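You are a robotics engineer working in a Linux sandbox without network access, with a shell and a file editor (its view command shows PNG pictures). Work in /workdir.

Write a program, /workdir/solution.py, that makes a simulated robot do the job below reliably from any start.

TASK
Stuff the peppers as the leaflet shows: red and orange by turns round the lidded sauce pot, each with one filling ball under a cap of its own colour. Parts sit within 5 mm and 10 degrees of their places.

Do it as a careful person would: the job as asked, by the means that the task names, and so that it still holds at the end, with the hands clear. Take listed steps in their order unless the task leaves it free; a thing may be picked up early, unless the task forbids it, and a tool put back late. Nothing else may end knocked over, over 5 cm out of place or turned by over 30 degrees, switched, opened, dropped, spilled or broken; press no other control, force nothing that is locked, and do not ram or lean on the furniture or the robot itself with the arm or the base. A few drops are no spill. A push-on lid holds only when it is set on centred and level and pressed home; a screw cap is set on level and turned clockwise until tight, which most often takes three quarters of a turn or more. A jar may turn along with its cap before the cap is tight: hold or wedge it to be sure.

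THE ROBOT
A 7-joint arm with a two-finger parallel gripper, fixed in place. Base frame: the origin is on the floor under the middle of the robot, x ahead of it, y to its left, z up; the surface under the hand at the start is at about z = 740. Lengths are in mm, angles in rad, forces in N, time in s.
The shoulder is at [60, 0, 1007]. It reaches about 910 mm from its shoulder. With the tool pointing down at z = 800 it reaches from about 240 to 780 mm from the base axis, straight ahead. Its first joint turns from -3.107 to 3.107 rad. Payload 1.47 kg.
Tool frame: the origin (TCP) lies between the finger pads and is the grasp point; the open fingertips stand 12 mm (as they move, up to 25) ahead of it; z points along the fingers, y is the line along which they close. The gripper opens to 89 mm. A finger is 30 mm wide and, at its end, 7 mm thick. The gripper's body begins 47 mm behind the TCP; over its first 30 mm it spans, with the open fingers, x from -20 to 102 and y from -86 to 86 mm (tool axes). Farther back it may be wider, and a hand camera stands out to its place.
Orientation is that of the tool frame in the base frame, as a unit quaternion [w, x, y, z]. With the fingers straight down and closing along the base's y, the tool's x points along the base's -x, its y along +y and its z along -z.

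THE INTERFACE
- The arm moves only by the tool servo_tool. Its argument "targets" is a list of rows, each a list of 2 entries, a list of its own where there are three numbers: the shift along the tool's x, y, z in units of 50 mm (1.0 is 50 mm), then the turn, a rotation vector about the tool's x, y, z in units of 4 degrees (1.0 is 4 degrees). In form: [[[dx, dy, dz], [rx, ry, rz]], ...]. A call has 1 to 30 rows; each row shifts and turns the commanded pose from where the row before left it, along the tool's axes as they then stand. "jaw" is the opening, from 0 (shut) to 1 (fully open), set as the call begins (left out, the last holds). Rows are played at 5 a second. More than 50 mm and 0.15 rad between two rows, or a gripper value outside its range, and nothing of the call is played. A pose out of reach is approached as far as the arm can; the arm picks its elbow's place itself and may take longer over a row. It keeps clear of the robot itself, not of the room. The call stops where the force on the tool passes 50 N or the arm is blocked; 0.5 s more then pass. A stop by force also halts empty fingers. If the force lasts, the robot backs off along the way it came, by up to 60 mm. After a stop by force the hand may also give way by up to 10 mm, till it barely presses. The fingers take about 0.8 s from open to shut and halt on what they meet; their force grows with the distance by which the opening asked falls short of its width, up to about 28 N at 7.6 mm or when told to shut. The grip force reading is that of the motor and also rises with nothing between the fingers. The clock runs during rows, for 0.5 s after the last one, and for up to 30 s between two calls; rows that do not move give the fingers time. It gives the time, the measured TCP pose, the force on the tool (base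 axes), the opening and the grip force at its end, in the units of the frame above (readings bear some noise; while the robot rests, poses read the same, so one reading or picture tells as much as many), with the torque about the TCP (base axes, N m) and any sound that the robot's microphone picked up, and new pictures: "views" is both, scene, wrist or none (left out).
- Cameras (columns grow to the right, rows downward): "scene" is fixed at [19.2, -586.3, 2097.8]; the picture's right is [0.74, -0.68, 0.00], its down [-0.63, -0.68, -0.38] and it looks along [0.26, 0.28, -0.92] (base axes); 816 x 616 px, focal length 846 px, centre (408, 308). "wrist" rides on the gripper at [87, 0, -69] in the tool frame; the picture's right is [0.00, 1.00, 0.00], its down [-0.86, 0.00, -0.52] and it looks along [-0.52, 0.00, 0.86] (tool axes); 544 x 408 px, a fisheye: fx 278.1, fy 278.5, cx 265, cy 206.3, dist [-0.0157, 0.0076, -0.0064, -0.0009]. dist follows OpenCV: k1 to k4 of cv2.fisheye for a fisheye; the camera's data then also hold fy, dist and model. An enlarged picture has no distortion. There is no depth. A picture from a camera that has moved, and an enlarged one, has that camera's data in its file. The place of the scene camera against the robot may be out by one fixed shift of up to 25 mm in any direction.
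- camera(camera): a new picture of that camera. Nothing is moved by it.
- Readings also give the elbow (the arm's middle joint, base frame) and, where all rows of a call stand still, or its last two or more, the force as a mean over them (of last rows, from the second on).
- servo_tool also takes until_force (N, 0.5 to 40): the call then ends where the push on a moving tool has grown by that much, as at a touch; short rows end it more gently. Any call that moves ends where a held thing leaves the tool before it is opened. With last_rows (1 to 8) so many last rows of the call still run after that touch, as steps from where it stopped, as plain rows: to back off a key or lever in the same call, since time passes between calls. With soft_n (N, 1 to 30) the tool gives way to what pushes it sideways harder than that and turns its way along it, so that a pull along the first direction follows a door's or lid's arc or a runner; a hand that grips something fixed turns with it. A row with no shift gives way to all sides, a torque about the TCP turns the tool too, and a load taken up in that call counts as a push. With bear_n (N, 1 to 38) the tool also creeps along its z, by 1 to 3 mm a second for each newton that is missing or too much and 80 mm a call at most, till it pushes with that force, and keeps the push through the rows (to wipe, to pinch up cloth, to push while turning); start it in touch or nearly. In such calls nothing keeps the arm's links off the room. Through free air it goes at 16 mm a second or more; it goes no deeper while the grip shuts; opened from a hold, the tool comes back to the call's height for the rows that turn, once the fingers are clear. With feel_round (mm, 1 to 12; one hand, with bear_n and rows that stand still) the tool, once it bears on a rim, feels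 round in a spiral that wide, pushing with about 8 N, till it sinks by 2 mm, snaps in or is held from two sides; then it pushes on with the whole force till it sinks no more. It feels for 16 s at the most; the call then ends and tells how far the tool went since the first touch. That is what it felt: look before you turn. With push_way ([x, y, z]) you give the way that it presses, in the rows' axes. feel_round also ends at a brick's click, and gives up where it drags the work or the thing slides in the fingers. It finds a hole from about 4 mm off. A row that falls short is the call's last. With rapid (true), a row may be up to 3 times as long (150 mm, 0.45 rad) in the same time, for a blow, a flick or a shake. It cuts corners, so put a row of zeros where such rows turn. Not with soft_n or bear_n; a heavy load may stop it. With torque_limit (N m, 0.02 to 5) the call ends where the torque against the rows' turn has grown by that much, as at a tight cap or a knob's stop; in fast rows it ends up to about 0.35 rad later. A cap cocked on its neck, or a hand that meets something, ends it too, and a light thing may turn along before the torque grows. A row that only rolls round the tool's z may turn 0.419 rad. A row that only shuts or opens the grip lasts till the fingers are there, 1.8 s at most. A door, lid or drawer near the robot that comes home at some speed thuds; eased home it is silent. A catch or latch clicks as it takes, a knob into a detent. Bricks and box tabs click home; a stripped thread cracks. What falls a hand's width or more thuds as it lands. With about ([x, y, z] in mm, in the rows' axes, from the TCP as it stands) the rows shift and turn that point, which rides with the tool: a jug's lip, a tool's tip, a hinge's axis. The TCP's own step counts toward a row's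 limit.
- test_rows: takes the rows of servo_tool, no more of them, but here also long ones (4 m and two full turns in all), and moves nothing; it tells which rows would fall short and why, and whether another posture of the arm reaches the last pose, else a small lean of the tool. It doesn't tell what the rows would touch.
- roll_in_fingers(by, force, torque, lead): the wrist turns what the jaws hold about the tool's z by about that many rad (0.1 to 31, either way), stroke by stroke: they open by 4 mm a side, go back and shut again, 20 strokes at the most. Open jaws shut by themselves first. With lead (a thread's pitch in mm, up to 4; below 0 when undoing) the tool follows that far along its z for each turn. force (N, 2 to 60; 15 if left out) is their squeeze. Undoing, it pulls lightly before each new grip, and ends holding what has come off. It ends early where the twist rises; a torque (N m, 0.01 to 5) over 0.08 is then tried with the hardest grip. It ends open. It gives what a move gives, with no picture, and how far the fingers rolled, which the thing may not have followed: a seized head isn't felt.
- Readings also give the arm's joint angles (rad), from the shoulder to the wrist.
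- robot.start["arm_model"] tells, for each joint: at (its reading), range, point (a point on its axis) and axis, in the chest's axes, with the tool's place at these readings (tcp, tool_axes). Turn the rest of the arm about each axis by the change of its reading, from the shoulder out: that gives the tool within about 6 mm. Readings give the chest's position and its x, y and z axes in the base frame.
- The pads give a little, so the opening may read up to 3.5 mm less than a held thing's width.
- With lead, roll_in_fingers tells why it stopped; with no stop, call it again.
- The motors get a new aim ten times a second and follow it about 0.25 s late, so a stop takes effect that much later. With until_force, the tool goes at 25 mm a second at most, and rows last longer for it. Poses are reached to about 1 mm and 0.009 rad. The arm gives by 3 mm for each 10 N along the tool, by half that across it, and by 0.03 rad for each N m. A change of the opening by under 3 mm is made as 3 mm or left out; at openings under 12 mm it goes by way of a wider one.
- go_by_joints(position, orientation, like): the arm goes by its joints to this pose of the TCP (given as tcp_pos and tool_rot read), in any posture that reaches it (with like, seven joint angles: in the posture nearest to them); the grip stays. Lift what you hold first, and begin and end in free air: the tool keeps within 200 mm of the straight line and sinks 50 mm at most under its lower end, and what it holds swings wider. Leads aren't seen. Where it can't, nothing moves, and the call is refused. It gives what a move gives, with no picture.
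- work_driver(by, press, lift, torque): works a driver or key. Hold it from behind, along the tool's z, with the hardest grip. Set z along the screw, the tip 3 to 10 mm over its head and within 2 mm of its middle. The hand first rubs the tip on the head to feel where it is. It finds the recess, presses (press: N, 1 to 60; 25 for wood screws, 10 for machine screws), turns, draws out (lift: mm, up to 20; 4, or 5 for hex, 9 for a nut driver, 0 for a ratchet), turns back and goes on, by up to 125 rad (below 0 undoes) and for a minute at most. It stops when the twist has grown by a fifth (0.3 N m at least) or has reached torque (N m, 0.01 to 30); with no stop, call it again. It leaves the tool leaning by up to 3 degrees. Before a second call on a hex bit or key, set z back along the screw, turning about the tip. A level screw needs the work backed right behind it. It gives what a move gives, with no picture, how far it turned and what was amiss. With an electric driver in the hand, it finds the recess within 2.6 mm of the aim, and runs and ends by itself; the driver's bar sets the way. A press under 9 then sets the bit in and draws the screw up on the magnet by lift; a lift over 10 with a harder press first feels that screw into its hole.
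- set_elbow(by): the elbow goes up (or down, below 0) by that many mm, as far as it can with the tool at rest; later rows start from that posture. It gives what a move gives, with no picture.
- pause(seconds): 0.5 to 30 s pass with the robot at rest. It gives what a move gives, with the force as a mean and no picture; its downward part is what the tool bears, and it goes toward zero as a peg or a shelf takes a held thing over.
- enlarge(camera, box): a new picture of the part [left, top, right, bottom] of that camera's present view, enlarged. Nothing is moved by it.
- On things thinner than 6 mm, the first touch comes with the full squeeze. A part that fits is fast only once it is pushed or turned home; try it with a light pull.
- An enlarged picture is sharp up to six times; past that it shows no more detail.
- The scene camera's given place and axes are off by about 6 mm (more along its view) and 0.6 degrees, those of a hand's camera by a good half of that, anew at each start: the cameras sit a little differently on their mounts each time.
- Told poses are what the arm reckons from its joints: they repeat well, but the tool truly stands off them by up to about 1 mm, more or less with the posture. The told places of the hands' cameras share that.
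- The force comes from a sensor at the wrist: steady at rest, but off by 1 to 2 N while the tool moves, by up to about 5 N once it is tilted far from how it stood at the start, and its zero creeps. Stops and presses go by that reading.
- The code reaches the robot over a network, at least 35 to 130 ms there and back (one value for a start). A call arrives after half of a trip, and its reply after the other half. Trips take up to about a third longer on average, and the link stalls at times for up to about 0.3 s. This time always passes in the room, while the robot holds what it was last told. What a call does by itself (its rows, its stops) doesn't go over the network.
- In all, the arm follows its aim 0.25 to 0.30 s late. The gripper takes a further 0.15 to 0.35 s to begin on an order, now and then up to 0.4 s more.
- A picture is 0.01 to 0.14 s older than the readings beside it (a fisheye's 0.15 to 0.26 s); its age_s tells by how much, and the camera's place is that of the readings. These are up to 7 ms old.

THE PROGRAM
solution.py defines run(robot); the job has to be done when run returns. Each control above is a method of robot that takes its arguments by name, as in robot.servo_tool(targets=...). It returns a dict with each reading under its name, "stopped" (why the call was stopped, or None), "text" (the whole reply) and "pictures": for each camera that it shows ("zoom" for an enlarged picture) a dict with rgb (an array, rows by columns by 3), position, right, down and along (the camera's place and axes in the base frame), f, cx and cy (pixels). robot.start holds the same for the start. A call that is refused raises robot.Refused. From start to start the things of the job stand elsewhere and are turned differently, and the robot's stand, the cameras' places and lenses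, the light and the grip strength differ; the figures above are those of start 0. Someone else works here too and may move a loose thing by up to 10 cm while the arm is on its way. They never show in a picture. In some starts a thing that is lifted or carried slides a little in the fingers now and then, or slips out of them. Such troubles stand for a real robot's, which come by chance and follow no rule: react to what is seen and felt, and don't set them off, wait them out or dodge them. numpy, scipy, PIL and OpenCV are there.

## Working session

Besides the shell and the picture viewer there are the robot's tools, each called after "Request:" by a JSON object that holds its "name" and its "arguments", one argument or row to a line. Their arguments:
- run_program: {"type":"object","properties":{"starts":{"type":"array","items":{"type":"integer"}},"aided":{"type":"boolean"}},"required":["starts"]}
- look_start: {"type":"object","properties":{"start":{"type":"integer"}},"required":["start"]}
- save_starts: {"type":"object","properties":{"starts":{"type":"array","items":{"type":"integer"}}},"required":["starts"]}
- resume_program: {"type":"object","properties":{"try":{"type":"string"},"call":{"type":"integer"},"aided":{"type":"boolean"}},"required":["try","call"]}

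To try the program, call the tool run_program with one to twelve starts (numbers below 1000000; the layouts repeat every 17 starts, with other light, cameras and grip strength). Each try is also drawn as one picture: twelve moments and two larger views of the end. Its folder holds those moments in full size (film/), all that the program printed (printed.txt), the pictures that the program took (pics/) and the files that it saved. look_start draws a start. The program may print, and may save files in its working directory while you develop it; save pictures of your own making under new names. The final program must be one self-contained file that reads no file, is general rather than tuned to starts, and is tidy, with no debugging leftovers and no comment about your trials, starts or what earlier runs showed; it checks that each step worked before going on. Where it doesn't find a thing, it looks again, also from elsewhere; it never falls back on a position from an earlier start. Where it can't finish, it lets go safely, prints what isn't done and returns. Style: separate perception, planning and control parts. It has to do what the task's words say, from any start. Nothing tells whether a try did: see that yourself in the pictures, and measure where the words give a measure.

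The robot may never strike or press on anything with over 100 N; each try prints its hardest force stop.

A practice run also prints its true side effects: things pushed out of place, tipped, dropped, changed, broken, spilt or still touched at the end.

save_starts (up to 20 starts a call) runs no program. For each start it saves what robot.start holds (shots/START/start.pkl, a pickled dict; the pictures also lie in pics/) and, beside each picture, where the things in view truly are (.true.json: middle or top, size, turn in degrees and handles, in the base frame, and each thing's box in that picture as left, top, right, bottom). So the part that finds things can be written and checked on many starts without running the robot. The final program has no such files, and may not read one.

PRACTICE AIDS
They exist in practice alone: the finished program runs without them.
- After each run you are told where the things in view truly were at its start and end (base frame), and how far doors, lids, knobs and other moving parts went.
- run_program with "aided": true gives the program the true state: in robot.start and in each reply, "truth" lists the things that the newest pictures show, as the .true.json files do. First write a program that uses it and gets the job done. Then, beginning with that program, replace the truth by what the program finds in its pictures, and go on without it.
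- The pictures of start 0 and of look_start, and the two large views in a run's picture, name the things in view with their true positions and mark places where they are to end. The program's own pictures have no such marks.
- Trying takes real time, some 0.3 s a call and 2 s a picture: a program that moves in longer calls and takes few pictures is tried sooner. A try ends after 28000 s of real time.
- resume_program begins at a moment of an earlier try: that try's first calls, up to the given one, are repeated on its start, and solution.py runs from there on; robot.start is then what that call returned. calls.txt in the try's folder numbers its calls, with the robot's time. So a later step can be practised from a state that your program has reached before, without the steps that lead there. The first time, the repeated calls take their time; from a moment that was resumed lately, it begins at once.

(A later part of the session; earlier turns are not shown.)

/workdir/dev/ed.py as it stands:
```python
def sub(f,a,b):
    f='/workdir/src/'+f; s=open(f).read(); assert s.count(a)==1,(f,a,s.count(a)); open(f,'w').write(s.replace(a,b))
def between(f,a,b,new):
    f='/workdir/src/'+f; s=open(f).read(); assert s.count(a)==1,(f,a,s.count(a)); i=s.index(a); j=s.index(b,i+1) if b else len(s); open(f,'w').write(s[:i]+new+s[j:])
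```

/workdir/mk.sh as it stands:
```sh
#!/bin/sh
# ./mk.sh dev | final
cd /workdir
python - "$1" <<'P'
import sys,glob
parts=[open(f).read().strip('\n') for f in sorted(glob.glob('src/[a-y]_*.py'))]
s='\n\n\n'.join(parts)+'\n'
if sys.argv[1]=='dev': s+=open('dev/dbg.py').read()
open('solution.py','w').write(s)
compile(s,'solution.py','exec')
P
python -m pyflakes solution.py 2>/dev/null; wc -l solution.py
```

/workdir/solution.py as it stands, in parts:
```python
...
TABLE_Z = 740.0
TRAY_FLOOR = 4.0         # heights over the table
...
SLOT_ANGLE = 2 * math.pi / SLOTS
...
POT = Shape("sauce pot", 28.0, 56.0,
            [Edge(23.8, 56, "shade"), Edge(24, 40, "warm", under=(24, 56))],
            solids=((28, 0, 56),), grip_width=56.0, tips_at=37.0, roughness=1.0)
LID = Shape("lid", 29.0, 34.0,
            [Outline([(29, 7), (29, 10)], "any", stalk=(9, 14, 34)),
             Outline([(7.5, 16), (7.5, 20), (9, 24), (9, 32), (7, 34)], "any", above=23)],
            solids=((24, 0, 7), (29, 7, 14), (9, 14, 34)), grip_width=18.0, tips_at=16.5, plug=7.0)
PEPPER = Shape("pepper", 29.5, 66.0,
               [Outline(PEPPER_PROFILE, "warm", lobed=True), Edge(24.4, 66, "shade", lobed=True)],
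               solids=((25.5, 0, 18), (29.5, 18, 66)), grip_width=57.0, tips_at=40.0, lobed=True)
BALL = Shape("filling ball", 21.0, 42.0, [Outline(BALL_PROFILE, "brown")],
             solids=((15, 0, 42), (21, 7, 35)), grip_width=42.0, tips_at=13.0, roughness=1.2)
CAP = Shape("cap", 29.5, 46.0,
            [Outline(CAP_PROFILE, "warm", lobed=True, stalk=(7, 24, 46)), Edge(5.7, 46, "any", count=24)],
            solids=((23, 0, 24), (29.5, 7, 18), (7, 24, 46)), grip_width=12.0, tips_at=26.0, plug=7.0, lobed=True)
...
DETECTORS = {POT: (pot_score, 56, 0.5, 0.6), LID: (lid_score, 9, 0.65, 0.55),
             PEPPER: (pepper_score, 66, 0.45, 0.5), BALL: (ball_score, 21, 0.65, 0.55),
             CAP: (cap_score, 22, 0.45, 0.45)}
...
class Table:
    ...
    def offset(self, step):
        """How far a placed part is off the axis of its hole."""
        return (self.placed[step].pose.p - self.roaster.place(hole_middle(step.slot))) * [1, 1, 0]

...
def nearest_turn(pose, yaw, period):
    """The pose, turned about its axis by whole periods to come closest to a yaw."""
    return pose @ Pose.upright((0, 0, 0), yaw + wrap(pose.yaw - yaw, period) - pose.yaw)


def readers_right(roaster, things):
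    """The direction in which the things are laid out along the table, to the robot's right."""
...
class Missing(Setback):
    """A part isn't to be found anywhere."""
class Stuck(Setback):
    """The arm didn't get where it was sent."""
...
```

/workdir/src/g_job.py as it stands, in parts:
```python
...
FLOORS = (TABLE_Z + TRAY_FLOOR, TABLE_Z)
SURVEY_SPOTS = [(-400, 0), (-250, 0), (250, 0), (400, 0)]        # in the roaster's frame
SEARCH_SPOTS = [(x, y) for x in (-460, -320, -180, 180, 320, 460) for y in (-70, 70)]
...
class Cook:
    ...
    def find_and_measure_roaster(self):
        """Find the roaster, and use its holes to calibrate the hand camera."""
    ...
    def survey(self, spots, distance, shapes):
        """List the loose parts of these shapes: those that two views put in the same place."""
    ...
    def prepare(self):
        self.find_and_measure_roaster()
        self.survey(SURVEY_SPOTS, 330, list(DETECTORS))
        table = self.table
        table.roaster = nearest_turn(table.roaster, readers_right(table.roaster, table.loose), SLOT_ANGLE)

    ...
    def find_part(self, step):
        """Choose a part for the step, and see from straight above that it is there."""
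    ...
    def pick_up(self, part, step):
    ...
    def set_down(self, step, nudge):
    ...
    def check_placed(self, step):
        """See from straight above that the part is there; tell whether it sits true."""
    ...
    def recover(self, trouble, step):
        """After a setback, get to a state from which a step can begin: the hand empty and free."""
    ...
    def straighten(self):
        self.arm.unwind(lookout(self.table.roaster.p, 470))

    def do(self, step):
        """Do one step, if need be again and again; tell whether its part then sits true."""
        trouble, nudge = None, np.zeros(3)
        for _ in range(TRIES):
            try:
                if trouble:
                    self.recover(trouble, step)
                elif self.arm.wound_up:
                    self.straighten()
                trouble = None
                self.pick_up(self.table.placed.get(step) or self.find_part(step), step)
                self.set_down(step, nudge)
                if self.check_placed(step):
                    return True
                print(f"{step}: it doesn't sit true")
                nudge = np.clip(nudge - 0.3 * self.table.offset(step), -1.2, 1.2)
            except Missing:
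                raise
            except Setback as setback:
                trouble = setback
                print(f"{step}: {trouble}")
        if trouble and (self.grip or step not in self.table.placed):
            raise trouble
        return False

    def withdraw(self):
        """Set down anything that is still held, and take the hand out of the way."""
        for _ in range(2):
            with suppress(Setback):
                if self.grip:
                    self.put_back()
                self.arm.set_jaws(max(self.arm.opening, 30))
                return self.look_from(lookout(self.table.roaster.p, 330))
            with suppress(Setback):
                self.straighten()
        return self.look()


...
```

View /workdir/pics/a.png

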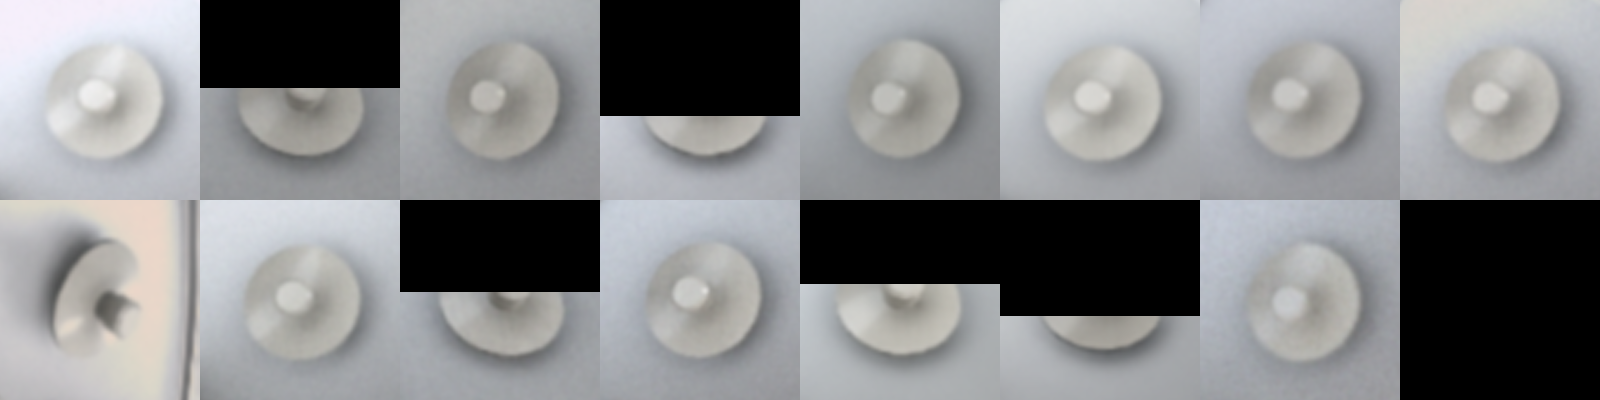

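```bash
cd /workdir && python - <<'P'
exec(open('dev/ed.py').read())
sub('g_job.py','SURVEY_SPOTS = [(-400, 0), (-250, 0), (250, 0), (400, 0)]        # in the roaster\'s frame','SURVEY_SPOTS = [(-390, 70), (-360, -60), (-240, 0), (240, 0), (360, -60), (390, 70)]    # in the roaster\'s frame')
P
for f in runs/016_*/log.txt; do grep -m1 -A1 SURVEY $f | tail -1 | grep -o "('" | wc -l; done | tr '\n' ' '; sed -n 1,150p src/g_job.py
```

```text
20 20 20 20 19 20 20 20 20 20 20 20 # ======================================================================================
# The job
# ======================================================================================

TRIES = 7                        # for one step
MOVED_AT_MOST = 125.0            # a loose thing is looked for so far round its last place
FLOORS = (TABLE_Z + TRAY_FLOOR, TABLE_Z)
SURVEY_SPOTS = [(-390, 70), (-360, -60), (-240, 0), (240, 0), (360, -60), (390, 70)]    # in the roaster's frame
SEARCH_SPOTS = [(x, y) for x in (-460, -320, -180, 180, 320, 460) for y in (-70, 70)]
SEATED_WITHIN = {POT: 8, LID: 4, PEPPER: 8, BALL: 12, CAP: 4}    # how early a part may touch down
AIM = {PEPPER: (0.8, 0, 0), CAP: (0.7, 0.4, 0)}    # offsets of the slanted sighting, along and across the heading
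CALIBRATION_VIEWS = [(-80, 230, 20), (-40, 280, 0), (0, 190, 30), (40, 300, 10), (85, 210, 20)]


class Cook:
    def __init__(self, robot):
        self.arm = Arm(robot)
        self.gains = colour_gains(self.arm.picture()["rgb"])
        self.mount = np.zeros(6)
        self.table = None
        self.grip = None
        self.origin = None       # where the part of the present step stood

    # ---- looking ----

    def look(self):
        return View(self.arm.picture(), self.arm.pose, self.arm.opening, self.gains, self.mount)

    def go(self, goal, **options):
        """Travel with the fingers, and whatever they hold, above everything on the table."""
        below = fingertip(0) + 5
        if self.grip is None:
            return self.arm.travel(goal, CLEAR_Z + below, **options)
        below = max(below, -(goal.R @ self.grip.pose.p)[2] + 5)
        return self.arm.travel(goal, CLEAR_Z + below, pace=CARRY_PACE, **options)

    def look_from(self, pose, opening=None):
        self.go(pose, look=True, within=10, opening=opening)
        return self.look()

    def find_and_measure_roaster(self):
        """Find the roaster, and use its holes to calibrate the hand camera."""
        for direction in (0.25, 0.7, -0.3, 0.25):
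            spot = SHOULDER * [1, 1, 0] + 470 * compass(direction) + UP * TABLE_Z
            self.arm.unwind(lookout(spot, 470))
            self.gains = colour_gains(self.arm.picture()["rgb"])
            view = self.look()
            roaster = find_roaster(view, spot, 400, TABLE_Z)
            if roaster is None:
                continue
            roaster = fit_shape(view, EMPTY_ROASTER, roaster, STANDING).pose
            top = roaster.place(UP * PLATE_TOP)
            views = [self.look_from(lookout(top, distance, outward(top) + math.radians(side), math.radians(slant)))
                     for side, distance, slant in CALIBRATION_VIEWS]
            mount, roaster, support = calibrate(views, roaster)
            if support > 0.5:
                self.mount = mount
                self.table = Table(nearest_turn(roaster, outward(roaster.p) - QUARTER, SLOT_ANGLE))
                return
        raise Setback("the roaster wasn't found")

    def follow_roaster(self, view, shape):
        """Refit the roaster, so that it and whatever else is measured in this view agree."""
        fit = refit(view, shape, self.table.roaster, SHIFTED)
        if fit.support > 0.5:
            self.table.move_roaster(fit.pose)
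        return fit.support > 0.5

    def find_roaster_again(self):
        """Look for the roaster round its last place, in case it was moved."""
        table = self.table
        view = self.look_from(lookout(table.roaster.p, 400))
        if self.grip:
            view = view.behind([Thing(self.grip.part.shape, "", view.tool @ self.grip.pose)])
        roaster = find_roaster(view, table.roaster.p, MOVED_AT_MOST, TABLE_Z)
        if roaster is not None:
            roaster = nearest_turn(roaster, table.roaster.yaw, SLOT_ANGLE)
            fit = fit_shape(view, table.assembly(), roaster, STANDING, reaches=(10, 7, 5, 3, 2, 1.2))
            if fit.support > 0.33:
                table.move_roaster(fit.pose)

    def sightings(self, spot, distance, span, shapes):
        view = self.look_from(lookout(spot, distance, slant=0.1), FULL_OPENING)
        return [(view, thing) for shape in shapes for thing in find_upright(view, shape, spot, span, FLOORS[0])
                if self.table.beside_roaster(thing.pose.p)]

    def survey(self, spots, distance, shapes):
        """List the loose parts of these shapes: those that two views put in the same place."""
        table, seen = self.table, []
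        for x, y in spots:
            seen += self.sightings(table.roaster.place([x, y, 0]), distance, 280, shapes)
        for _, thing in list(seen):
            if all(apart(thing.pose.p, sure.pose.p) > 30 for sure in agreed_on(seen)):
                seen += self.sightings(thing.pose.p, distance - 55, 20, [thing.shape])
        table.loose = [t for t in table.loose if t.shape not in shapes] + agreed_on(seen)

    def prepare(self):
        self.find_and_measure_roaster()
        self.survey(SURVEY_SPOTS, 330, list(DETECTORS))
        table = self.table
        table.roaster = nearest_turn(table.roaster, readers_right(table.roaster, table.loose), SLOT_ANGLE)

    # ---- picking up ----

    def plan_grasp(self, part, step):
        seat = self.table.seat(step)
        grasp = best_grasp(part, seat, self.table.around(part.middle, part),
                           self.table.around(seat.p, part, self.table.placed.get(base_of(step))))
        if grasp is None:
            raise Setback("it is out of reach")
        return grasp

    def find_part(self, step):
        """Choose a part for the step, and see from straight above that it is there."""
        table = self.table
        for search in (None, (SURVEY_SPOTS, 330), (SEARCH_SPOTS, 260)):
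            if search:
                self.survey(*search, [step.shape])
            for _ in range(2 * SLOTS):
                fitting = [t for t in table.loose if t.kind == (step.shape, step.colour)]
                if not fitting:
                    break
                part = min(fitting, key=lambda t: (t.misses // 2, apart(t.pose.p, table.roaster.p)))
                before = part.pose.p
                above = lookout(before, 265, heading_of(self.plan_grasp(part, step)))
                view = self.look_from(above, step.shape.grip_width + APPROACH_GAP)
                if not follow_parts(view, part, table.loose, table.placed.values(), MOVED_AT_MOST, FLOORS[0]):
                    table.loose.remove(part)
                elif apart(part.pose.p, before) < 25:
                    return part
        raise Missing(f"no upright {step.colour} {step.shape.name} was found".replace("  ", " "))

    def pick_up(self, part, step):
        arm, shape = self.arm, step.shape
        rise = UP * (shape.height - shape.tips_at + 20)
        part.misses += 1
        grasp = self.plan_grasp(part, step)
        self.go(grasp.shifted(rise), look=True, opening=shape.grip_width + APPROACH_GAP)
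        view = self.look().behind(self.table.around(part.middle, part))
        fit = fit_on_floor(view, part, FLOORS if part in self.table.loose else [part.pose.p[2]])
        if not found(fit, shape) or apart(fit.pose.p, part.pose.p) > 8:
            raise Setback("it isn't where it was a moment ago")
        grasp = grasp.shifted(fit.pose.p - part.pose.p)
        part.pose = fit.pose
        if apart(arm.pose.p, grasp.p) > 2:
            arm.move(grasp.shifted(rise), within=2)
        if arm.feel(grasp) and arm.pose.p[2] > grasp.p[2] + 3:
            raise Setback("the fingers met something on the way down")
        arm.set_jaws(shape.grip_width - SQUEEZE, look=True)
        if not -4.5 < arm.opening - shape.grip_width < 4:
```

```bash
cd /workdir && python - <<'P'
exec(open('dev/ed.py').read())
between('g_job.py','    def do(self, step):','    def withdraw(self):','''    def do(self, step):
        """Do one step, if need be again and again; tell whether its part was then seen to sit true."""
        table, trouble, nudge = self.table, None, np.zeros(3)
        for _ in range(ROUNDS):
            try:
                if trouble:
                    self.recover(trouble, step)
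                elif self.arm.wound_up:
                    self.straighten()
                trouble = None
                if step in table.placed:
                    if self.check_placed(step):
                        return True
                    print(f"{step}: it doesn't sit true")
                    nudge = np.clip(nudge - 0.3 * table.offset(step), -1.2, 1.2)
                self.pick_up(table.placed.get(step) or self.find_part(step), step)
                self.set_down(step, nudge)
            except Missing:
                raise
            except Setback as setback:
                trouble = setback
                print(f"{step}: {trouble}")
        if step not in table.placed:
            raise trouble
        return False

''')
between('g_job.py','    def prepare(self):','    # ---- picking up','''    def prepare(self):
        """Find out where everything is, and which of the roaster's holes is the leaflet's first."""
        for _ in range(3):
            with suppress(Stuck):
                self.find_and_measure_roaster()
                self.survey(SURVEY_SPOTS, 330, list(DETECTORS))
                table = self.table
                table.roaster = nearest_turn(table.roaster, readers_right(table.roaster, table.loose), SLOT_ANGLE)
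                return
        raise Stuck("the arm can't look round the table")

''')
between('g_job.py','TRIES = 7','class Cook:','''ROUNDS = 9                       # of placing and checking, for one step
MOVED_AT_MOST = 125.0            # a loose thing is looked for so far round its last place
FLOORS = (TABLE_Z + TRAY_FLOOR, TABLE_Z)
# Bearing round the roaster (degrees), distance, slant (degrees):
CALIBRATION_VIEWS = [(-80, 230, 20), (-40, 280, 0), (0, 190, 30), (40, 300, 10), (85, 210, 20)]
# Where the camera looks for loose parts, in the roaster's frame:
SURVEY_SPOTS = [(-390, 70), (-360, -60), (-240, 0), (240, 0), (360, -60), (390, 70)]
SEARCH_SPOTS = [(x, y) for x in (-460, -320, -180, 180, 320, 460) for y in (-70, 70)]
# A part counts as seated if it touches down less than so far over its seat:
SEATED_WITHIN = {POT: 8, LID: 4, PEPPER: 8, BALL: 12, CAP: 4}
# Corrections of the aim for the camera's slanted view, along and across the hand's heading:
AIM = {PEPPER: (0.8, 0, 0), CAP: (0.7, 0.4, 0)}


''')
sub('g_job.py','''raise Missing(f"no upright {step.colour} {step.shape.name} was found".replace("  ", " "))''','''raise Missing(f"nothing was found standing upright for the {step}")''')
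P
./mk.sh dev; awk 'length>120{print FILENAME": "FNR}' src/*.py; python - <<'P'
import re
s=open('/workdir/solution.py').read().split('# ---- development wrapper')[0]
for n in set(re.findall(r'^\s*(?:def|class) (\w+)',s,re.M))|set(re.findall(r'^([A-Z_]+) =',s,re.M)):
    if len(re.findall(r'\b'+n+r'\b',s))<2: print('unused',n)
P
cp solution.py /tmp/sol_dev_018.py
```

```text
1619 solution.py
unused __matmul__
unused __str__
```

Request:
{"name": "run_program", "arguments": {
  "starts": [33,34,35,36,37,38,39,40,41,42,43,44],
  "aided": true
}}

```text
start 33: the program ran to its end; ended at 657 s after 235 calls; force stops 0; side effects: none; picture: runs/018_start33/film.png
truly, at the start (base frame, mm): pepper roaster middle [488.0, 247.0, 758.0], turned -44.0 degrees; red hollow pepper middle [119.0, 407.0, 777.0], turned -41.0 degrees; red pepper cap middle [287.0, 472.0, 767.0], turned -41.0 degrees; filling ball middle [590.0, -13.0, 765.0], turned -37.0 degrees; orange hollow pepper middle [181.0, 352.0, 777.0], turned -4.0 degrees; orange pepper cap middle [225.0, 527.0, 767.0], turned 12.0 degrees; filling ball middle [653.0, -60.0, 765.0], turned 24.0 degrees; red hollow pepper middle [242.0, 298.0, 777.0], turned 33.0 degrees; red pepper cap middle [278.0, 587.0, 767.0], turned 65.0 degrees; filling ball middle [715.0, -107.0, 765.0], turned 85.0 degrees; orange hollow pepper middle [234.0, 412.0, 777.0], turned 70.0 degrees; orange pepper cap middle [348.0, 418.0, 767.0], turned 118.0 degrees; filling ball middle [636.0, 47.0, 765.0], turned 146.0 degrees; red hollow pepper middle [172.0, 467.0, 777.0], turned 107.0 degrees; red pepper cap middle [401.0, 478.0, 767.0], turned 171.0 degrees; filling ball middle [698.0, 0.0, 765.0], turned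 -153.0 degrees
truly, at the end (base frame, mm): pepper roaster middle [488.0, 247.0, 758.0], turned -44.0 degrees; red hollow pepper middle [411.0, 225.0, 778.0], turned -132.0 degrees; red pepper cap middle [507.0, 325.0, 827.0], turned -45.0 degrees; orange hollow pepper middle [469.0, 168.0, 778.0], turned -45.0 degrees; orange pepper cap middle [469.0, 167.0, 827.0], turned -44.0 degrees; red hollow pepper middle [550.0, 191.0, 778.0], turned -44.0 degrees; red pepper cap middle [411.0, 225.0, 827.0], turned 47.0 degrees; orange hollow pepper middle [430.0, 303.0, 778.0], turned 47.0 degrees; orange pepper cap middle [568.0, 269.0, 827.0], turned 49.0 degrees; red hollow pepper middle [508.0, 325.0, 778.0], turned 136.0 degrees; red pepper cap middle [549.0, 190.0, 827.0], turned 137.0 degrees; orange hollow pepper middle [568.0, 270.0, 778.0], turned 46.0 degrees; orange pepper cap middle [429.0, 304.0, 827.0], turned -133.0 degrees; sauce pot middle [490.0, 247.0, 773.0], turned -24.0 degrees; sauce pot lid middle [490.0, 246.0, 812.0], turned -8.0 degrees; pepper leaflet middle [641.0, 478.0, 873.0], turned -46.0 degrees
red cap in place 1: it doesn't sit true
Done: the pot is lidded and the six peppers are stuffed and capped.
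real 594 cpu 70 views 138

start 34: the program ran to its end; ended at 650 s after 234 calls; force stops 0; side effects: none; picture: runs/018_start34/film.png
truly, at the start (base frame, mm): pepper roaster middle [440.0, -166.0, 758.0], turned -90.0 degrees; red hollow pepper middle [275.0, 213.0, 777.0], turned -86.0 degrees; red pepper cap middle [440.0, 141.0, 767.0], turned -86.0 degrees; filling ball middle [315.0, -407.0, 765.0], turned -86.0 degrees; orange hollow pepper middle [281.0, 131.0, 777.0], turned -49.0 degrees; orange pepper cap middle [435.0, 223.0, 767.0], turned -33.0 degrees; filling ball middle [321.0, -485.0, 765.0], turned -25.0 degrees; red hollow pepper middle [286.0, 49.0, 777.0], turned -12.0 degrees; red pepper cap middle [515.0, 228.0, 767.0], turned 20.0 degrees; filling ball middle [326.0, -563.0, 765.0], turned 36.0 degrees; orange hollow pepper middle [360.0, 136.0, 777.0], turned 25.0 degrees; orange pepper cap middle [445.0, 59.0, 767.0], turned 73.0 degrees; filling ball middle [390.0, -402.0, 765.0], turned 97.0 degrees; red hollow pepper middle [355.0, 218.0, 777.0], turned 62.0 degrees; red pepper cap middle [525.0, 64.0, 767.0], turned 126.0 degrees; filling ball middle [395.0, -479.0, 765.0], turned 158.0 degrees
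truly, at the end (base frame, mm): pepper roaster middle [440.0, -166.0, 758.0], turned -90.0 degrees; red hollow pepper middle [370.0, -124.0, 778.0], turned -179.0 degrees; red pepper cap middle [511.0, -126.0, 827.0], turned -91.0 degrees; orange hollow pepper middle [368.0, -207.0, 778.0], turned -91.0 degrees; orange pepper cap middle [367.0, -205.0, 827.0], turned -91.0 degrees; red hollow pepper middle [439.0, -248.0, 778.0], turned -91.0 degrees; red pepper cap middle [369.0, -126.0, 827.0], turned 2.0 degrees; orange hollow pepper middle [440.0, -85.0, 778.0], turned 1.0 degrees; orange pepper cap middle [510.0, -207.0, 827.0], turned 1.0 degrees; red hollow pepper middle [511.0, -125.0, 778.0], turned 90.0 degrees; red pepper cap middle [438.0, -248.0, 827.0], turned 90.0 degrees; orange hollow pepper middle [512.0, -207.0, 778.0], turned 1.0 degrees; orange pepper cap middle [441.0, -85.0, 827.0], turned 179.0 degrees; sauce pot middle [440.0, -167.0, 773.0], turned -74.0 degrees; sauce pot lid middle [439.0, -166.0, 812.0], turned -55.0 degrees; pepper leaflet middle [702.0, -154.0, 873.0], turned -89.0 degrees
sauce pot in the middle: it slipped out of the fingers
Done: the pot is lidded and the six peppers are stuffed and capped.
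real 577 cpu 68 views 137

start 35: the program ran to its end; ended at 666 s after 236 calls; force stops 0; side effects: none; picture: runs/018_start35/film.png
truly, at the start (base frame, mm): pepper roaster middle [421.0, 328.0, 758.0], turned -41.0 degrees; red hollow pepper middle [34.0, 495.0, 777.0], turned -41.0 degrees; red pepper cap middle [201.0, 562.0, 767.0], turned -41.0 degrees; filling ball middle [504.0, 77.0, 765.0], turned -39.0 degrees; orange hollow pepper middle [96.0, 441.0, 777.0], turned -4.0 degrees; orange pepper cap middle [139.0, 616.0, 767.0], turned 12.0 degrees; filling ball middle [565.0, 28.0, 765.0], turned 22.0 degrees; red hollow pepper middle [157.0, 387.0, 777.0], turned 33.0 degrees; red pepper cap middle [191.0, 676.0, 767.0], turned 65.0 degrees; filling ball middle [625.0, -22.0, 765.0], turned 83.0 degrees; orange hollow pepper middle [148.0, 502.0, 777.0], turned 70.0 degrees; orange pepper cap middle [263.0, 508.0, 767.0], turned 118.0 degrees; filling ball middle [552.0, 135.0, 765.0], turned 144.0 degrees; red hollow pepper middle [86.0, 556.0, 777.0], turned 107.0 degrees; red pepper cap middle [315.0, 568.0, 767.0], turned 171.0 degrees; filling ball middle [612.0, 86.0, 765.0], turned -155.0 degrees
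truly, at the end (base frame, mm): pepper roaster middle [421.0, 328.0, 758.0], turned -41.0 degrees; red hollow pepper middle [343.0, 301.0, 778.0], turned -41.0 degrees; red pepper cap middle [438.0, 408.0, 827.0], turned -41.0 degrees; orange hollow pepper middle [361.0, 381.0, 778.0], turned -133.0 degrees; orange pepper cap middle [405.0, 249.0, 827.0], turned -40.0 degrees; red hollow pepper middle [484.0, 273.0, 778.0], turned -42.0 degrees; red pepper cap middle [342.0, 301.0, 827.0], turned 49.0 degrees; orange hollow pepper middle [404.0, 248.0, 778.0], turned 49.0 degrees; orange pepper cap middle [500.0, 355.0, 827.0], turned 51.0 degrees; red hollow pepper middle [438.0, 407.0, 778.0], turned 142.0 degrees; red pepper cap middle [485.0, 273.0, 827.0], turned 140.0 degrees; orange hollow pepper middle [498.0, 354.0, 778.0], turned 51.0 degrees; orange pepper cap middle [360.0, 382.0, 827.0], turned -133.0 degrees; sauce pot lid middle [420.0, 327.0, 812.0], turned -16.0 degrees; pepper leaflet middle [602.0, 533.0, 873.0], turned -41.0 degrees; steel filling tray middle [641.0, 121.0, 746.0], turned -39.0 degrees
orange pepper in place 4: it isn't where it was a moment ago
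Done: the pot is lidded and the six peppers are stuffed and capped.
real 585 cpu 70 views 137

start 36: the program ran to its end; ended at 655 s after 231 calls; force stops 0; side effects: none; picture: runs/018_start36/film.png
truly, at the start (base frame, mm): pepper roaster middle [411.0, 318.0, 758.0], turned -39.0 degrees; red hollow pepper middle [19.0, 486.0, 777.0], turned -38.0 degrees; red pepper cap middle [181.0, 563.0, 767.0], turned -38.0 degrees; filling ball middle [556.0, 87.0, 765.0], turned -48.0 degrees; orange hollow pepper middle [84.0, 436.0, 777.0], turned -1.0 degrees; orange pepper cap middle [116.0, 613.0, 767.0], turned 15.0 degrees; filling ball middle [609.0, 30.0, 765.0], turned 13.0 degrees; red hollow pepper middle [149.0, 386.0, 777.0], turned 36.0 degrees; red pepper cap middle [165.0, 676.0, 767.0], turned 68.0 degrees; filling ball middle [661.0, -28.0, 765.0], turned 74.0 degrees; orange hollow pepper middle [133.0, 500.0, 777.0], turned 73.0 degrees; orange pepper cap middle [246.0, 513.0, 767.0], turned 121.0 degrees; filling ball middle [612.0, 138.0, 765.0], turned 135.0 degrees; red hollow pepper middle [68.0, 550.0, 777.0], turned 110.0 degrees; red pepper cap middle [295.0, 577.0, 767.0], turned 174.0 degrees; filling ball middle [664.0, 80.0, 765.0], turned -164.0 degrees
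truly, at the end (base frame, mm): pepper roaster middle [411.0, 318.0, 758.0], turned -39.0 degrees; red hollow pepper middle [335.0, 289.0, 778.0], turned -128.0 degrees; red pepper cap middle [424.0, 398.0, 827.0], turned -42.0 degrees; orange hollow pepper middle [398.0, 237.0, 778.0], turned -38.0 degrees; orange pepper cap middle [398.0, 238.0, 827.0], turned -40.0 degrees; red hollow pepper middle [475.0, 266.0, 778.0], turned -40.0 degrees; red pepper cap middle [334.0, 289.0, 827.0], turned 52.0 degrees; orange hollow pepper middle [347.0, 370.0, 778.0], turned 52.0 degrees; orange pepper cap middle [488.0, 349.0, 827.0], turned 53.0 degrees; red hollow pepper middle [424.0, 399.0, 778.0], turned 137.0 degrees; red pepper cap middle [476.0, 267.0, 827.0], turned 142.0 degrees; orange hollow pepper middle [488.0, 348.0, 778.0], turned 53.0 degrees; orange pepper cap middle [347.0, 371.0, 827.0], turned -129.0 degrees; sauce pot lid middle [412.0, 319.0, 812.0], turned -16.0 degrees; pepper leaflet middle [593.0, 527.0, 873.0], turned -45.0 degrees; grey pepper tray middle [157.0, 531.0, 746.0], turned -38.0 degrees
orange cap in place 2: it isn't where it was a moment ago
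Done: the pot is lidded and the six peppers are stuffed and capped.
real 591 cpu 69 views 137

start 37: the program ran to its end; ended at 690 s after 244 calls; force stops 0; side effects: none; picture: runs/018_start37/film.png
truly, at the start (base frame, mm): pepper roaster middle [450.0, 352.0, 758.0], turned -45.0 degrees; red hollow pepper middle [82.0, 508.0, 777.0], turned -40.0 degrees; red pepper cap middle [248.0, 578.0, 767.0], turned -40.0 degrees; filling ball middle [579.0, 89.0, 765.0], turned -40.0 degrees; orange hollow pepper middle [145.0, 455.0, 777.0], turned -3.0 degrees; orange pepper cap middle [185.0, 631.0, 767.0], turned 13.0 degrees; filling ball middle [638.0, 39.0, 765.0], turned 21.0 degrees; red hollow pepper middle [208.0, 403.0, 777.0], turned 34.0 degrees; red pepper cap middle [236.0, 692.0, 767.0], turned 66.0 degrees; filling ball middle [698.0, -11.0, 765.0], turned 82.0 degrees; orange hollow pepper middle [196.0, 517.0, 777.0], turned 71.0 degrees; orange pepper cap middle [311.0, 525.0, 767.0], turned 119.0 degrees; filling ball middle [627.0, 147.0, 765.0], turned 143.0 degrees; red hollow pepper middle [134.0, 569.0, 777.0], turned 108.0 degrees; red pepper cap middle [362.0, 587.0, 767.0], turned 172.0 degrees; filling ball middle [687.0, 97.0, 765.0], turned -156.0 degrees
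truly, at the end (base frame, mm): pepper roaster middle [450.0, 352.0, 758.0], turned -45.0 degrees; red hollow pepper middle [371.0, 331.0, 778.0], turned -135.0 degrees; red pepper cap middle [472.0, 432.0, 827.0], turned -45.0 degrees; orange hollow pepper middle [431.0, 274.0, 778.0], turned -45.0 degrees; orange pepper cap middle [432.0, 275.0, 827.0], turned -44.0 degrees; red hollow pepper middle [508.0, 294.0, 778.0], turned -46.0 degrees; red pepper cap middle [372.0, 330.0, 827.0], turned 46.0 degrees; orange hollow pepper middle [392.0, 410.0, 778.0], turned 46.0 degrees; orange pepper cap middle [530.0, 373.0, 827.0], turned 137.0 degrees; red hollow pepper middle [471.0, 431.0, 778.0], turned 137.0 degrees; red pepper cap middle [509.0, 294.0, 827.0], turned 136.0 degrees; orange hollow pepper middle [529.0, 373.0, 778.0], turned 47.0 degrees; orange pepper cap middle [392.0, 411.0, 827.0], turned -132.0 degrees; sauce pot middle [451.0, 353.0, 773.0], turned -15.0 degrees; sauce pot lid middle [451.0, 353.0, 812.0], turned -10.0 degrees; pepper leaflet middle [637.0, 569.0, 873.0], turned -41.0 degrees
red pepper in place 1: it doesn't sit true
orange pepper in place 2: it doesn't sit true
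Done: the pot is lidded and the six peppers are stuffed and capped.
real 615 cpu 70 views 144

start 38: the program ran to its end; ended at 646 s after 232 calls; force stops 0; side effects: none; picture: runs/018_start38/film.png
truly, at the start (base frame, mm): pepper roaster middle [412.0, 306.0, 758.0], turned -42.0 degrees; red hollow pepper middle [45.0, 486.0, 777.0], turned -41.0 degrees; red pepper cap middle [212.0, 552.0, 767.0], turned -41.0 degrees; filling ball middle [549.0, 50.0, 765.0], turned -37.0 degrees; orange hollow pepper middle [106.0, 432.0, 777.0], turned -4.0 degrees; orange pepper cap middle [150.0, 606.0, 767.0], turned 12.0 degrees; filling ball middle [612.0, 3.0, 765.0], turned 24.0 degrees; red hollow pepper middle [168.0, 378.0, 777.0], turned 33.0 degrees; red pepper cap middle [203.0, 666.0, 767.0], turned 65.0 degrees; filling ball middle [674.0, -44.0, 765.0], turned 85.0 degrees; orange hollow pepper middle [159.0, 492.0, 777.0], turned 70.0 degrees; orange pepper cap middle [273.0, 498.0, 767.0], turned 118.0 degrees; filling ball middle [594.0, 110.0, 765.0], turned 146.0 degrees; red hollow pepper middle [97.0, 546.0, 777.0], turned 107.0 degrees; red pepper cap middle [326.0, 558.0, 767.0], turned 171.0 degrees; filling ball middle [657.0, 63.0, 765.0], turned -153.0 degrees
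truly, at the end (base frame, mm): pepper roaster middle [412.0, 306.0, 758.0], turned -42.0 degrees; red hollow pepper middle [335.0, 282.0, 778.0], turned -132.0 degrees; red pepper cap middle [430.0, 386.0, 827.0], turned -42.0 degrees; orange hollow pepper middle [395.0, 226.0, 778.0], turned -45.0 degrees; orange pepper cap middle [395.0, 227.0, 827.0], turned -44.0 degrees; red hollow pepper middle [473.0, 252.0, 778.0], turned -43.0 degrees; red pepper cap middle [335.0, 282.0, 827.0], turned 48.0 degrees; orange hollow pepper middle [349.0, 361.0, 778.0], turned -44.0 degrees; orange pepper cap middle [490.0, 333.0, 827.0], turned 49.0 degrees; red hollow pepper middle [429.0, 385.0, 778.0], turned 140.0 degrees; red pepper cap middle [473.0, 251.0, 827.0], turned 139.0 degrees; orange hollow pepper middle [490.0, 333.0, 778.0], turned 50.0 degrees; orange pepper cap middle [350.0, 361.0, 827.0], turned -135.0 degrees; sauce pot lid middle [411.0, 307.0, 812.0], turned -3.0 degrees; pepper leaflet middle [602.0, 533.0, 873.0], turned -41.0 degrees; grey pepper tray middle [185.0, 522.0, 746.0], turned -41.0 degrees
Done: the pot is lidded and the six peppers are stuffed and capped.
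real 574 cpu 67 views 134

start 39: the program ran to its end; ended at 646 s after 230 calls; force stops 0; side effects: none; picture: runs/018_start39/film.png
truly, at the start (base frame, mm): pepper roaster middle [490.0, -19.0, 758.0], turned -86.0 degrees; red hollow pepper middle [325.0, 363.0, 777.0], turned -86.0 degrees; red pepper cap middle [490.0, 291.0, 767.0], turned -86.0 degrees; filling ball middle [363.0, -289.0, 765.0], turned -78.0 degrees; orange hollow pepper middle [331.0, 281.0, 777.0], turned -49.0 degrees; orange pepper cap middle [485.0, 373.0, 767.0], turned -33.0 degrees; filling ball middle [379.0, -365.0, 765.0], turned -17.0 degrees; red hollow pepper middle [336.0, 199.0, 777.0], turned -12.0 degrees; red pepper cap middle [565.0, 378.0, 767.0], turned 20.0 degrees; filling ball middle [395.0, -442.0, 765.0], turned 44.0 degrees; orange hollow pepper middle [410.0, 286.0, 777.0], turned 25.0 degrees; orange pepper cap middle [495.0, 209.0, 767.0], turned 73.0 degrees; filling ball middle [437.0, -274.0, 765.0], turned 105.0 degrees; red hollow pepper middle [405.0, 368.0, 777.0], turned 62.0 degrees; red pepper cap middle [575.0, 214.0, 767.0], turned 126.0 degrees; filling ball middle [453.0, -350.0, 765.0], turned 166.0 degrees
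truly, at the end (base frame, mm): pepper roaster middle [490.0, -19.0, 758.0], turned -86.0 degrees; red hollow pepper middle [417.0, 16.0, 778.0], turned -176.0 degrees; red pepper cap middle [559.0, 28.0, 827.0], turned -86.0 degrees; orange hollow pepper middle [422.0, -65.0, 778.0], turned -87.0 degrees; orange pepper cap middle [422.0, -66.0, 827.0], turned -87.0 degrees; red hollow pepper middle [496.0, -100.0, 778.0], turned -86.0 degrees; red pepper cap middle [418.0, 16.0, 827.0], turned 4.0 degrees; orange hollow pepper middle [484.0, 64.0, 778.0], turned -87.0 degrees; orange pepper cap middle [564.0, -53.0, 827.0], turned 5.0 degrees; red hollow pepper middle [559.0, 28.0, 778.0], turned 96.0 degrees; red pepper cap middle [496.0, -101.0, 827.0], turned 95.0 degrees; orange hollow pepper middle [564.0, -54.0, 778.0], turned 6.0 degrees; orange pepper cap middle [485.0, 65.0, 827.0], turned 179.0 degrees; sauce pot middle [490.0, -18.0, 773.0], turned -55.0 degrees; sauce pot lid middle [491.0, -19.0, 812.0], turned -42.0 degrees; pepper leaflet middle [753.0, 2.0, 873.0], turned -86.0 degrees
Done: the pot is lidded and the six peppers are stuffed and capped.
real 574 cpu 67 views 134

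start 40: the program ran to its end; ended at 675 s after 236 calls; force stops 0; side effects: none; picture: runs/018_start40/film.png
truly, at the start (base frame, mm): pepper roaster middle [447.0, -19.0, 758.0], turned -86.0 degrees; red hollow pepper middle [325.0, 363.0, 777.0], turned -86.0 degrees; red pepper cap middle [490.0, 291.0, 767.0], turned -86.0 degrees; filling ball middle [362.0, -270.0, 765.0], turned -85.0 degrees; orange hollow pepper middle [331.0, 281.0, 777.0], turned -49.0 degrees; orange pepper cap middle [485.0, 373.0, 767.0], turned -33.0 degrees; filling ball middle [369.0, -348.0, 765.0], turned -24.0 degrees; red hollow pepper middle [336.0, 199.0, 777.0], turned -12.0 degrees; red pepper cap middle [565.0, 378.0, 767.0], turned 20.0 degrees; filling ball middle [376.0, -425.0, 765.0], turned 37.0 degrees; orange hollow pepper middle [410.0, 286.0, 777.0], turned 25.0 degrees; orange pepper cap middle [495.0, 209.0, 767.0], turned 73.0 degrees; filling ball middle [437.0, -263.0, 765.0], turned 98.0 degrees; red hollow pepper middle [405.0, 368.0, 777.0], turned 62.0 degrees; red pepper cap middle [575.0, 214.0, 767.0], turned 126.0 degrees; filling ball middle [444.0, -341.0, 765.0], turned 159.0 degrees
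truly, at the end (base frame, mm): pepper roaster middle [447.0, -19.0, 758.0], turned -86.0 degrees; red hollow pepper middle [373.0, 16.0, 778.0], turned -175.0 degrees; red pepper cap middle [515.0, 27.0, 827.0], turned -86.0 degrees; orange hollow pepper middle [380.0, -65.0, 778.0], turned -83.0 degrees; orange pepper cap middle [379.0, -65.0, 827.0], turned -84.0 degrees; red hollow pepper middle [454.0, -102.0, 778.0], turned -87.0 degrees; red pepper cap middle [373.0, 17.0, 827.0], turned 7.0 degrees; orange hollow pepper middle [442.0, 62.0, 778.0], turned -87.0 degrees; orange pepper cap middle [522.0, -55.0, 827.0], turned 2.0 degrees; red hollow pepper middle [515.0, 26.0, 778.0], turned 96.0 degrees; red pepper cap middle [456.0, -101.0, 827.0], turned 96.0 degrees; orange hollow pepper middle [521.0, -55.0, 778.0], turned 6.0 degrees; orange pepper cap middle [441.0, 63.0, 827.0], turned 178.0 degrees; sauce pot lid middle [449.0, -18.0, 812.0], turned -56.0 degrees; pepper leaflet middle [749.0, 21.0, 873.0], turned -89.0 degrees; grey pepper tray middle [450.0, 288.0, 746.0], turned -86.0 degrees
orange pepper in place 2: it doesn't sit true
Done: the pot is lidded and the six peppers are stuffed and capped.
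real 599 cpu 69 views 138

start 41: the program ran to its end; ended at 669 s after 243 calls; force stops 0; side effects: none; picture: runs/018_start41/film.png
truly, at the start (base frame, mm): pepper roaster middle [488.0, 320.0, 758.0], turned -42.0 degrees; red hollow pepper middle [107.0, 472.0, 777.0], turned -36.0 degrees; red pepper cap middle [268.0, 552.0, 767.0], turned -36.0 degrees; filling ball middle [621.0, 80.0, 765.0], turned -48.0 degrees; orange hollow pepper middle [173.0, 423.0, 777.0], turned 1.0 degrees; orange pepper cap middle [202.0, 601.0, 767.0], turned 17.0 degrees; filling ball middle [674.0, 22.0, 765.0], turned 13.0 degrees; red hollow pepper middle [239.0, 375.0, 777.0], turned 38.0 degrees; red pepper cap middle [249.0, 665.0, 767.0], turned 70.0 degrees; filling ball middle [726.0, -36.0, 765.0], turned 74.0 degrees; orange hollow pepper middle [220.0, 488.0, 777.0], turned 75.0 degrees; orange pepper cap middle [334.0, 503.0, 767.0], turned 123.0 degrees; filling ball middle [677.0, 130.0, 765.0], turned 135.0 degrees; red hollow pepper middle [154.0, 536.0, 777.0], turned 112.0 degrees; red pepper cap middle [381.0, 568.0, 767.0], turned 176.0 degrees; filling ball middle [729.0, 72.0, 765.0], turned -164.0 degrees
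truly, at the end (base frame, mm): pepper roaster middle [488.0, 320.0, 758.0], turned -42.0 degrees; red hollow pepper middle [408.0, 296.0, 778.0], turned -133.0 degrees; red pepper cap middle [505.0, 399.0, 827.0], turned -43.0 degrees; orange hollow pepper middle [469.0, 239.0, 778.0], turned -43.0 degrees; orange pepper cap middle [467.0, 239.0, 827.0], turned -42.0 degrees; red hollow pepper middle [547.0, 265.0, 778.0], turned -38.0 degrees; red pepper cap middle [408.0, 293.0, 827.0], turned 48.0 degrees; orange hollow pepper middle [427.0, 376.0, 778.0], turned 49.0 degrees; orange pepper cap middle [565.0, 344.0, 827.0], turned 48.0 degrees; red hollow pepper middle [506.0, 399.0, 778.0], turned 139.0 degrees; red pepper cap middle [547.0, 263.0, 827.0], turned 140.0 degrees; orange hollow pepper middle [565.0, 344.0, 778.0], turned 49.0 degrees; orange pepper cap middle [427.0, 377.0, 827.0], turned -133.0 degrees; sauce pot middle [488.0, 320.0, 773.0], turned -24.0 degrees; sauce pot lid middle [487.0, 320.0, 812.0], turned -27.0 degrees; pepper leaflet middle [672.0, 533.0, 873.0], turned -41.0 degrees
orange cap in place 2: it doesn't sit true
orange cap in place 6: it isn't where it was a moment ago
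Done: the pot is lidded and the six peppers are stuffed and capped.
real 586 cpu 67 views 142

start 42: the program ran to its end; ended at 654 s after 233 calls; force stops 0; side effects: none; picture: runs/018_start42/film.png
truly, at the start (base frame, mm): pepper roaster middle [429.0, 35.0, 758.0], turned -86.0 degrees; red hollow pepper middle [282.0, 410.0, 777.0], turned -89.0 degrees; red pepper cap middle [443.0, 330.0, 767.0], turned -89.0 degrees; filling ball middle [375.0, -210.0, 765.0], turned -100.0 degrees; orange hollow pepper middle [283.0, 328.0, 777.0], turned -52.0 degrees; orange pepper cap middle [442.0, 412.0, 767.0], turned -36.0 degrees; filling ball middle [362.0, -287.0, 765.0], turned -39.0 degrees; red hollow pepper middle [284.0, 246.0, 777.0], turned -15.0 degrees; red pepper cap middle [522.0, 412.0, 767.0], turned 17.0 degrees; filling ball middle [349.0, -364.0, 765.0], turned 22.0 degrees; orange hollow pepper middle [363.0, 329.0, 777.0], turned 22.0 degrees; orange pepper cap middle [444.0, 248.0, 767.0], turned 70.0 degrees; filling ball middle [449.0, -222.0, 765.0], turned 83.0 degrees; red hollow pepper middle [362.0, 411.0, 777.0], turned 59.0 degrees; red pepper cap middle [524.0, 248.0, 767.0], turned 123.0 degrees; filling ball middle [436.0, -299.0, 765.0], turned 144.0 degrees
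truly, at the end (base frame, mm): pepper roaster middle [429.0, 35.0, 758.0], turned -86.0 degrees; red hollow pepper middle [355.0, 71.0, 778.0], turned -176.0 degrees; red pepper cap middle [497.0, 82.0, 827.0], turned -86.0 degrees; orange hollow pepper middle [361.0, -11.0, 778.0], turned -87.0 degrees; orange pepper cap middle [361.0, -10.0, 827.0], turned -86.0 degrees; red hollow pepper middle [434.0, -47.0, 778.0], turned -87.0 degrees; red pepper cap middle [354.0, 72.0, 827.0], turned 3.0 degrees; orange hollow pepper middle [426.0, 116.0, 778.0], turned -87.0 degrees; orange pepper cap middle [504.0, -1.0, 827.0], turned 4.0 degrees; red hollow pepper middle [497.0, 81.0, 778.0], turned 96.0 degrees; red pepper cap middle [434.0, -49.0, 827.0], turned 95.0 degrees; orange hollow pepper middle [502.0, -2.0, 778.0], turned 5.0 degrees; orange pepper cap middle [425.0, 117.0, 827.0], turned -177.0 degrees; sauce pot middle [429.0, 35.0, 773.0], turned -61.0 degrees; sauce pot lid middle [430.0, 35.0, 812.0], turned -61.0 degrees; pepper leaflet middle [701.0, 36.0, 873.0], turned -87.0 degrees
Done: the pot is lidded and the six peppers are stuffed and capped.
real 571 cpu 69 views 134

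start 43: the program ran to its end; ended at 709 s after 250 calls; force stops 0; side effects: none; picture: runs/018_start43/film.png
truly, at the start (base frame, mm): pepper roaster middle [433.0, 35.0, 758.0], turned -87.0 degrees; red hollow pepper middle [325.0, 413.0, 777.0], turned -86.0 degrees; red pepper cap middle [490.0, 341.0, 767.0], turned -86.0 degrees; filling ball middle [360.0, -255.0, 765.0], turned -82.0 degrees; orange hollow pepper middle [331.0, 331.0, 777.0], turned -49.0 degrees; orange pepper cap middle [485.0, 423.0, 767.0], turned -33.0 degrees; filling ball middle [371.0, -333.0, 765.0], turned -21.0 degrees; red hollow pepper middle [336.0, 249.0, 777.0], turned -12.0 degrees; red pepper cap middle [565.0, 428.0, 767.0], turned 20.0 degrees; filling ball middle [382.0, -410.0, 765.0], turned 40.0 degrees; orange hollow pepper middle [410.0, 336.0, 777.0], turned 25.0 degrees; orange pepper cap middle [495.0, 259.0, 767.0], turned 73.0 degrees; filling ball middle [435.0, -245.0, 765.0], turned 101.0 degrees; red hollow pepper middle [405.0, 418.0, 777.0], turned 62.0 degrees; red pepper cap middle [575.0, 264.0, 767.0], turned 126.0 degrees; filling ball middle [446.0, -322.0, 765.0], turned 162.0 degrees
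truly, at the end (base frame, mm): pepper roaster middle [433.0, 35.0, 758.0], turned -87.0 degrees; red hollow pepper middle [360.0, 73.0, 778.0], turned -179.0 degrees; red pepper cap middle [501.0, 79.0, 827.0], turned -89.0 degrees; orange hollow pepper middle [364.0, -9.0, 778.0], turned -89.0 degrees; orange pepper cap middle [363.0, -9.0, 827.0], turned -88.0 degrees; red hollow pepper middle [436.0, -47.0, 778.0], turned -87.0 degrees; red pepper cap middle [360.0, 74.0, 827.0], turned 3.0 degrees; orange hollow pepper middle [429.0, 116.0, 778.0], turned -87.0 degrees; orange pepper cap middle [506.0, 1.0, 827.0], turned 3.0 degrees; red hollow pepper middle [501.0, 79.0, 778.0], turned 96.0 degrees; red pepper cap middle [435.0, -47.0, 827.0], turned 94.0 degrees; orange hollow pepper middle [506.0, -1.0, 778.0], turned 5.0 degrees; orange pepper cap middle [427.0, 118.0, 827.0], turned -179.0 degrees; sauce pot lid middle [435.0, 35.0, 812.0], turned -46.0 degrees; grey pepper tray middle [450.0, 338.0, 746.0], turned -86.0 degrees; pepper leaflet middle [749.0, 73.0, 873.0], turned -90.0 degrees
orange pepper in place 4: it doesn't sit true
red cap in place 3: it isn't where it was a moment ago
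orange cap in place 4: it doesn't sit true
Done: the pot is lidded and the six peppers are stuffed and capped.
real 611 cpu 71 views 146

start 44: the program ran to its end; ended at 657 s after 231 calls; force stops 0; side effects: none; picture: runs/018_start44/film.png
truly, at the start (base frame, mm): pepper roaster middle [397.0, 364.0, 758.0], turned -43.0 degrees; red hollow pepper middle [5.0, 539.0, 777.0], turned -46.0 degrees; red pepper cap middle [176.0, 592.0, 767.0], turned -46.0 degrees; filling ball middle [473.0, 89.0, 765.0], turned -37.0 degrees; orange hollow pepper middle [62.0, 480.0, 777.0], turned -9.0 degrees; orange pepper cap middle [119.0, 651.0, 767.0], turned 7.0 degrees; filling ball middle [535.0, 42.0, 765.0], turned 24.0 degrees; red hollow pepper middle [120.0, 422.0, 777.0], turned 28.0 degrees; red pepper cap middle [176.0, 707.0, 767.0], turned 60.0 degrees; filling ball middle [596.0, -5.0, 765.0], turned 85.0 degrees; orange hollow pepper middle [119.0, 536.0, 777.0], turned 65.0 degrees; orange pepper cap middle [234.0, 534.0, 767.0], turned 113.0 degrees; filling ball middle [518.0, 149.0, 765.0], turned 146.0 degrees; red hollow pepper middle [62.0, 595.0, 777.0], turned 102.0 degrees; red pepper cap middle [291.0, 590.0, 767.0], turned 166.0 degrees; filling ball middle [580.0, 102.0, 765.0], turned -153.0 degrees
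truly, at the end (base frame, mm): pepper roaster middle [397.0, 364.0, 758.0], turned -43.0 degrees; red hollow pepper middle [319.0, 340.0, 778.0], turned -133.0 degrees; red pepper cap middle [416.0, 443.0, 827.0], turned -43.0 degrees; orange hollow pepper middle [380.0, 285.0, 778.0], turned -43.0 degrees; orange pepper cap middle [380.0, 284.0, 827.0], turned -42.0 degrees; red hollow pepper middle [459.0, 310.0, 778.0], turned -43.0 degrees; red pepper cap middle [319.0, 339.0, 827.0], turned 47.0 degrees; orange hollow pepper middle [337.0, 420.0, 778.0], turned -43.0 degrees; orange pepper cap middle [476.0, 389.0, 827.0], turned 48.0 degrees; red hollow pepper middle [416.0, 444.0, 778.0], turned 139.0 degrees; red pepper cap middle [460.0, 309.0, 827.0], turned 138.0 degrees; orange hollow pepper middle [476.0, 387.0, 778.0], turned 138.0 degrees; orange pepper cap middle [336.0, 421.0, 827.0], turned -133.0 degrees; sauce pot lid middle [396.0, 363.0, 812.0], turned -5.0 degrees; pepper leaflet middle [569.0, 551.0, 873.0], turned -46.0 degrees; steel filling tray middle [607.0, 137.0, 746.0], turned -37.0 degrees
orange pepper in place 2: it isn't where it was a moment ago
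Done: the pot is lidded and the six peppers are stuffed and capped.
real 580 cpu 68 views 136
```

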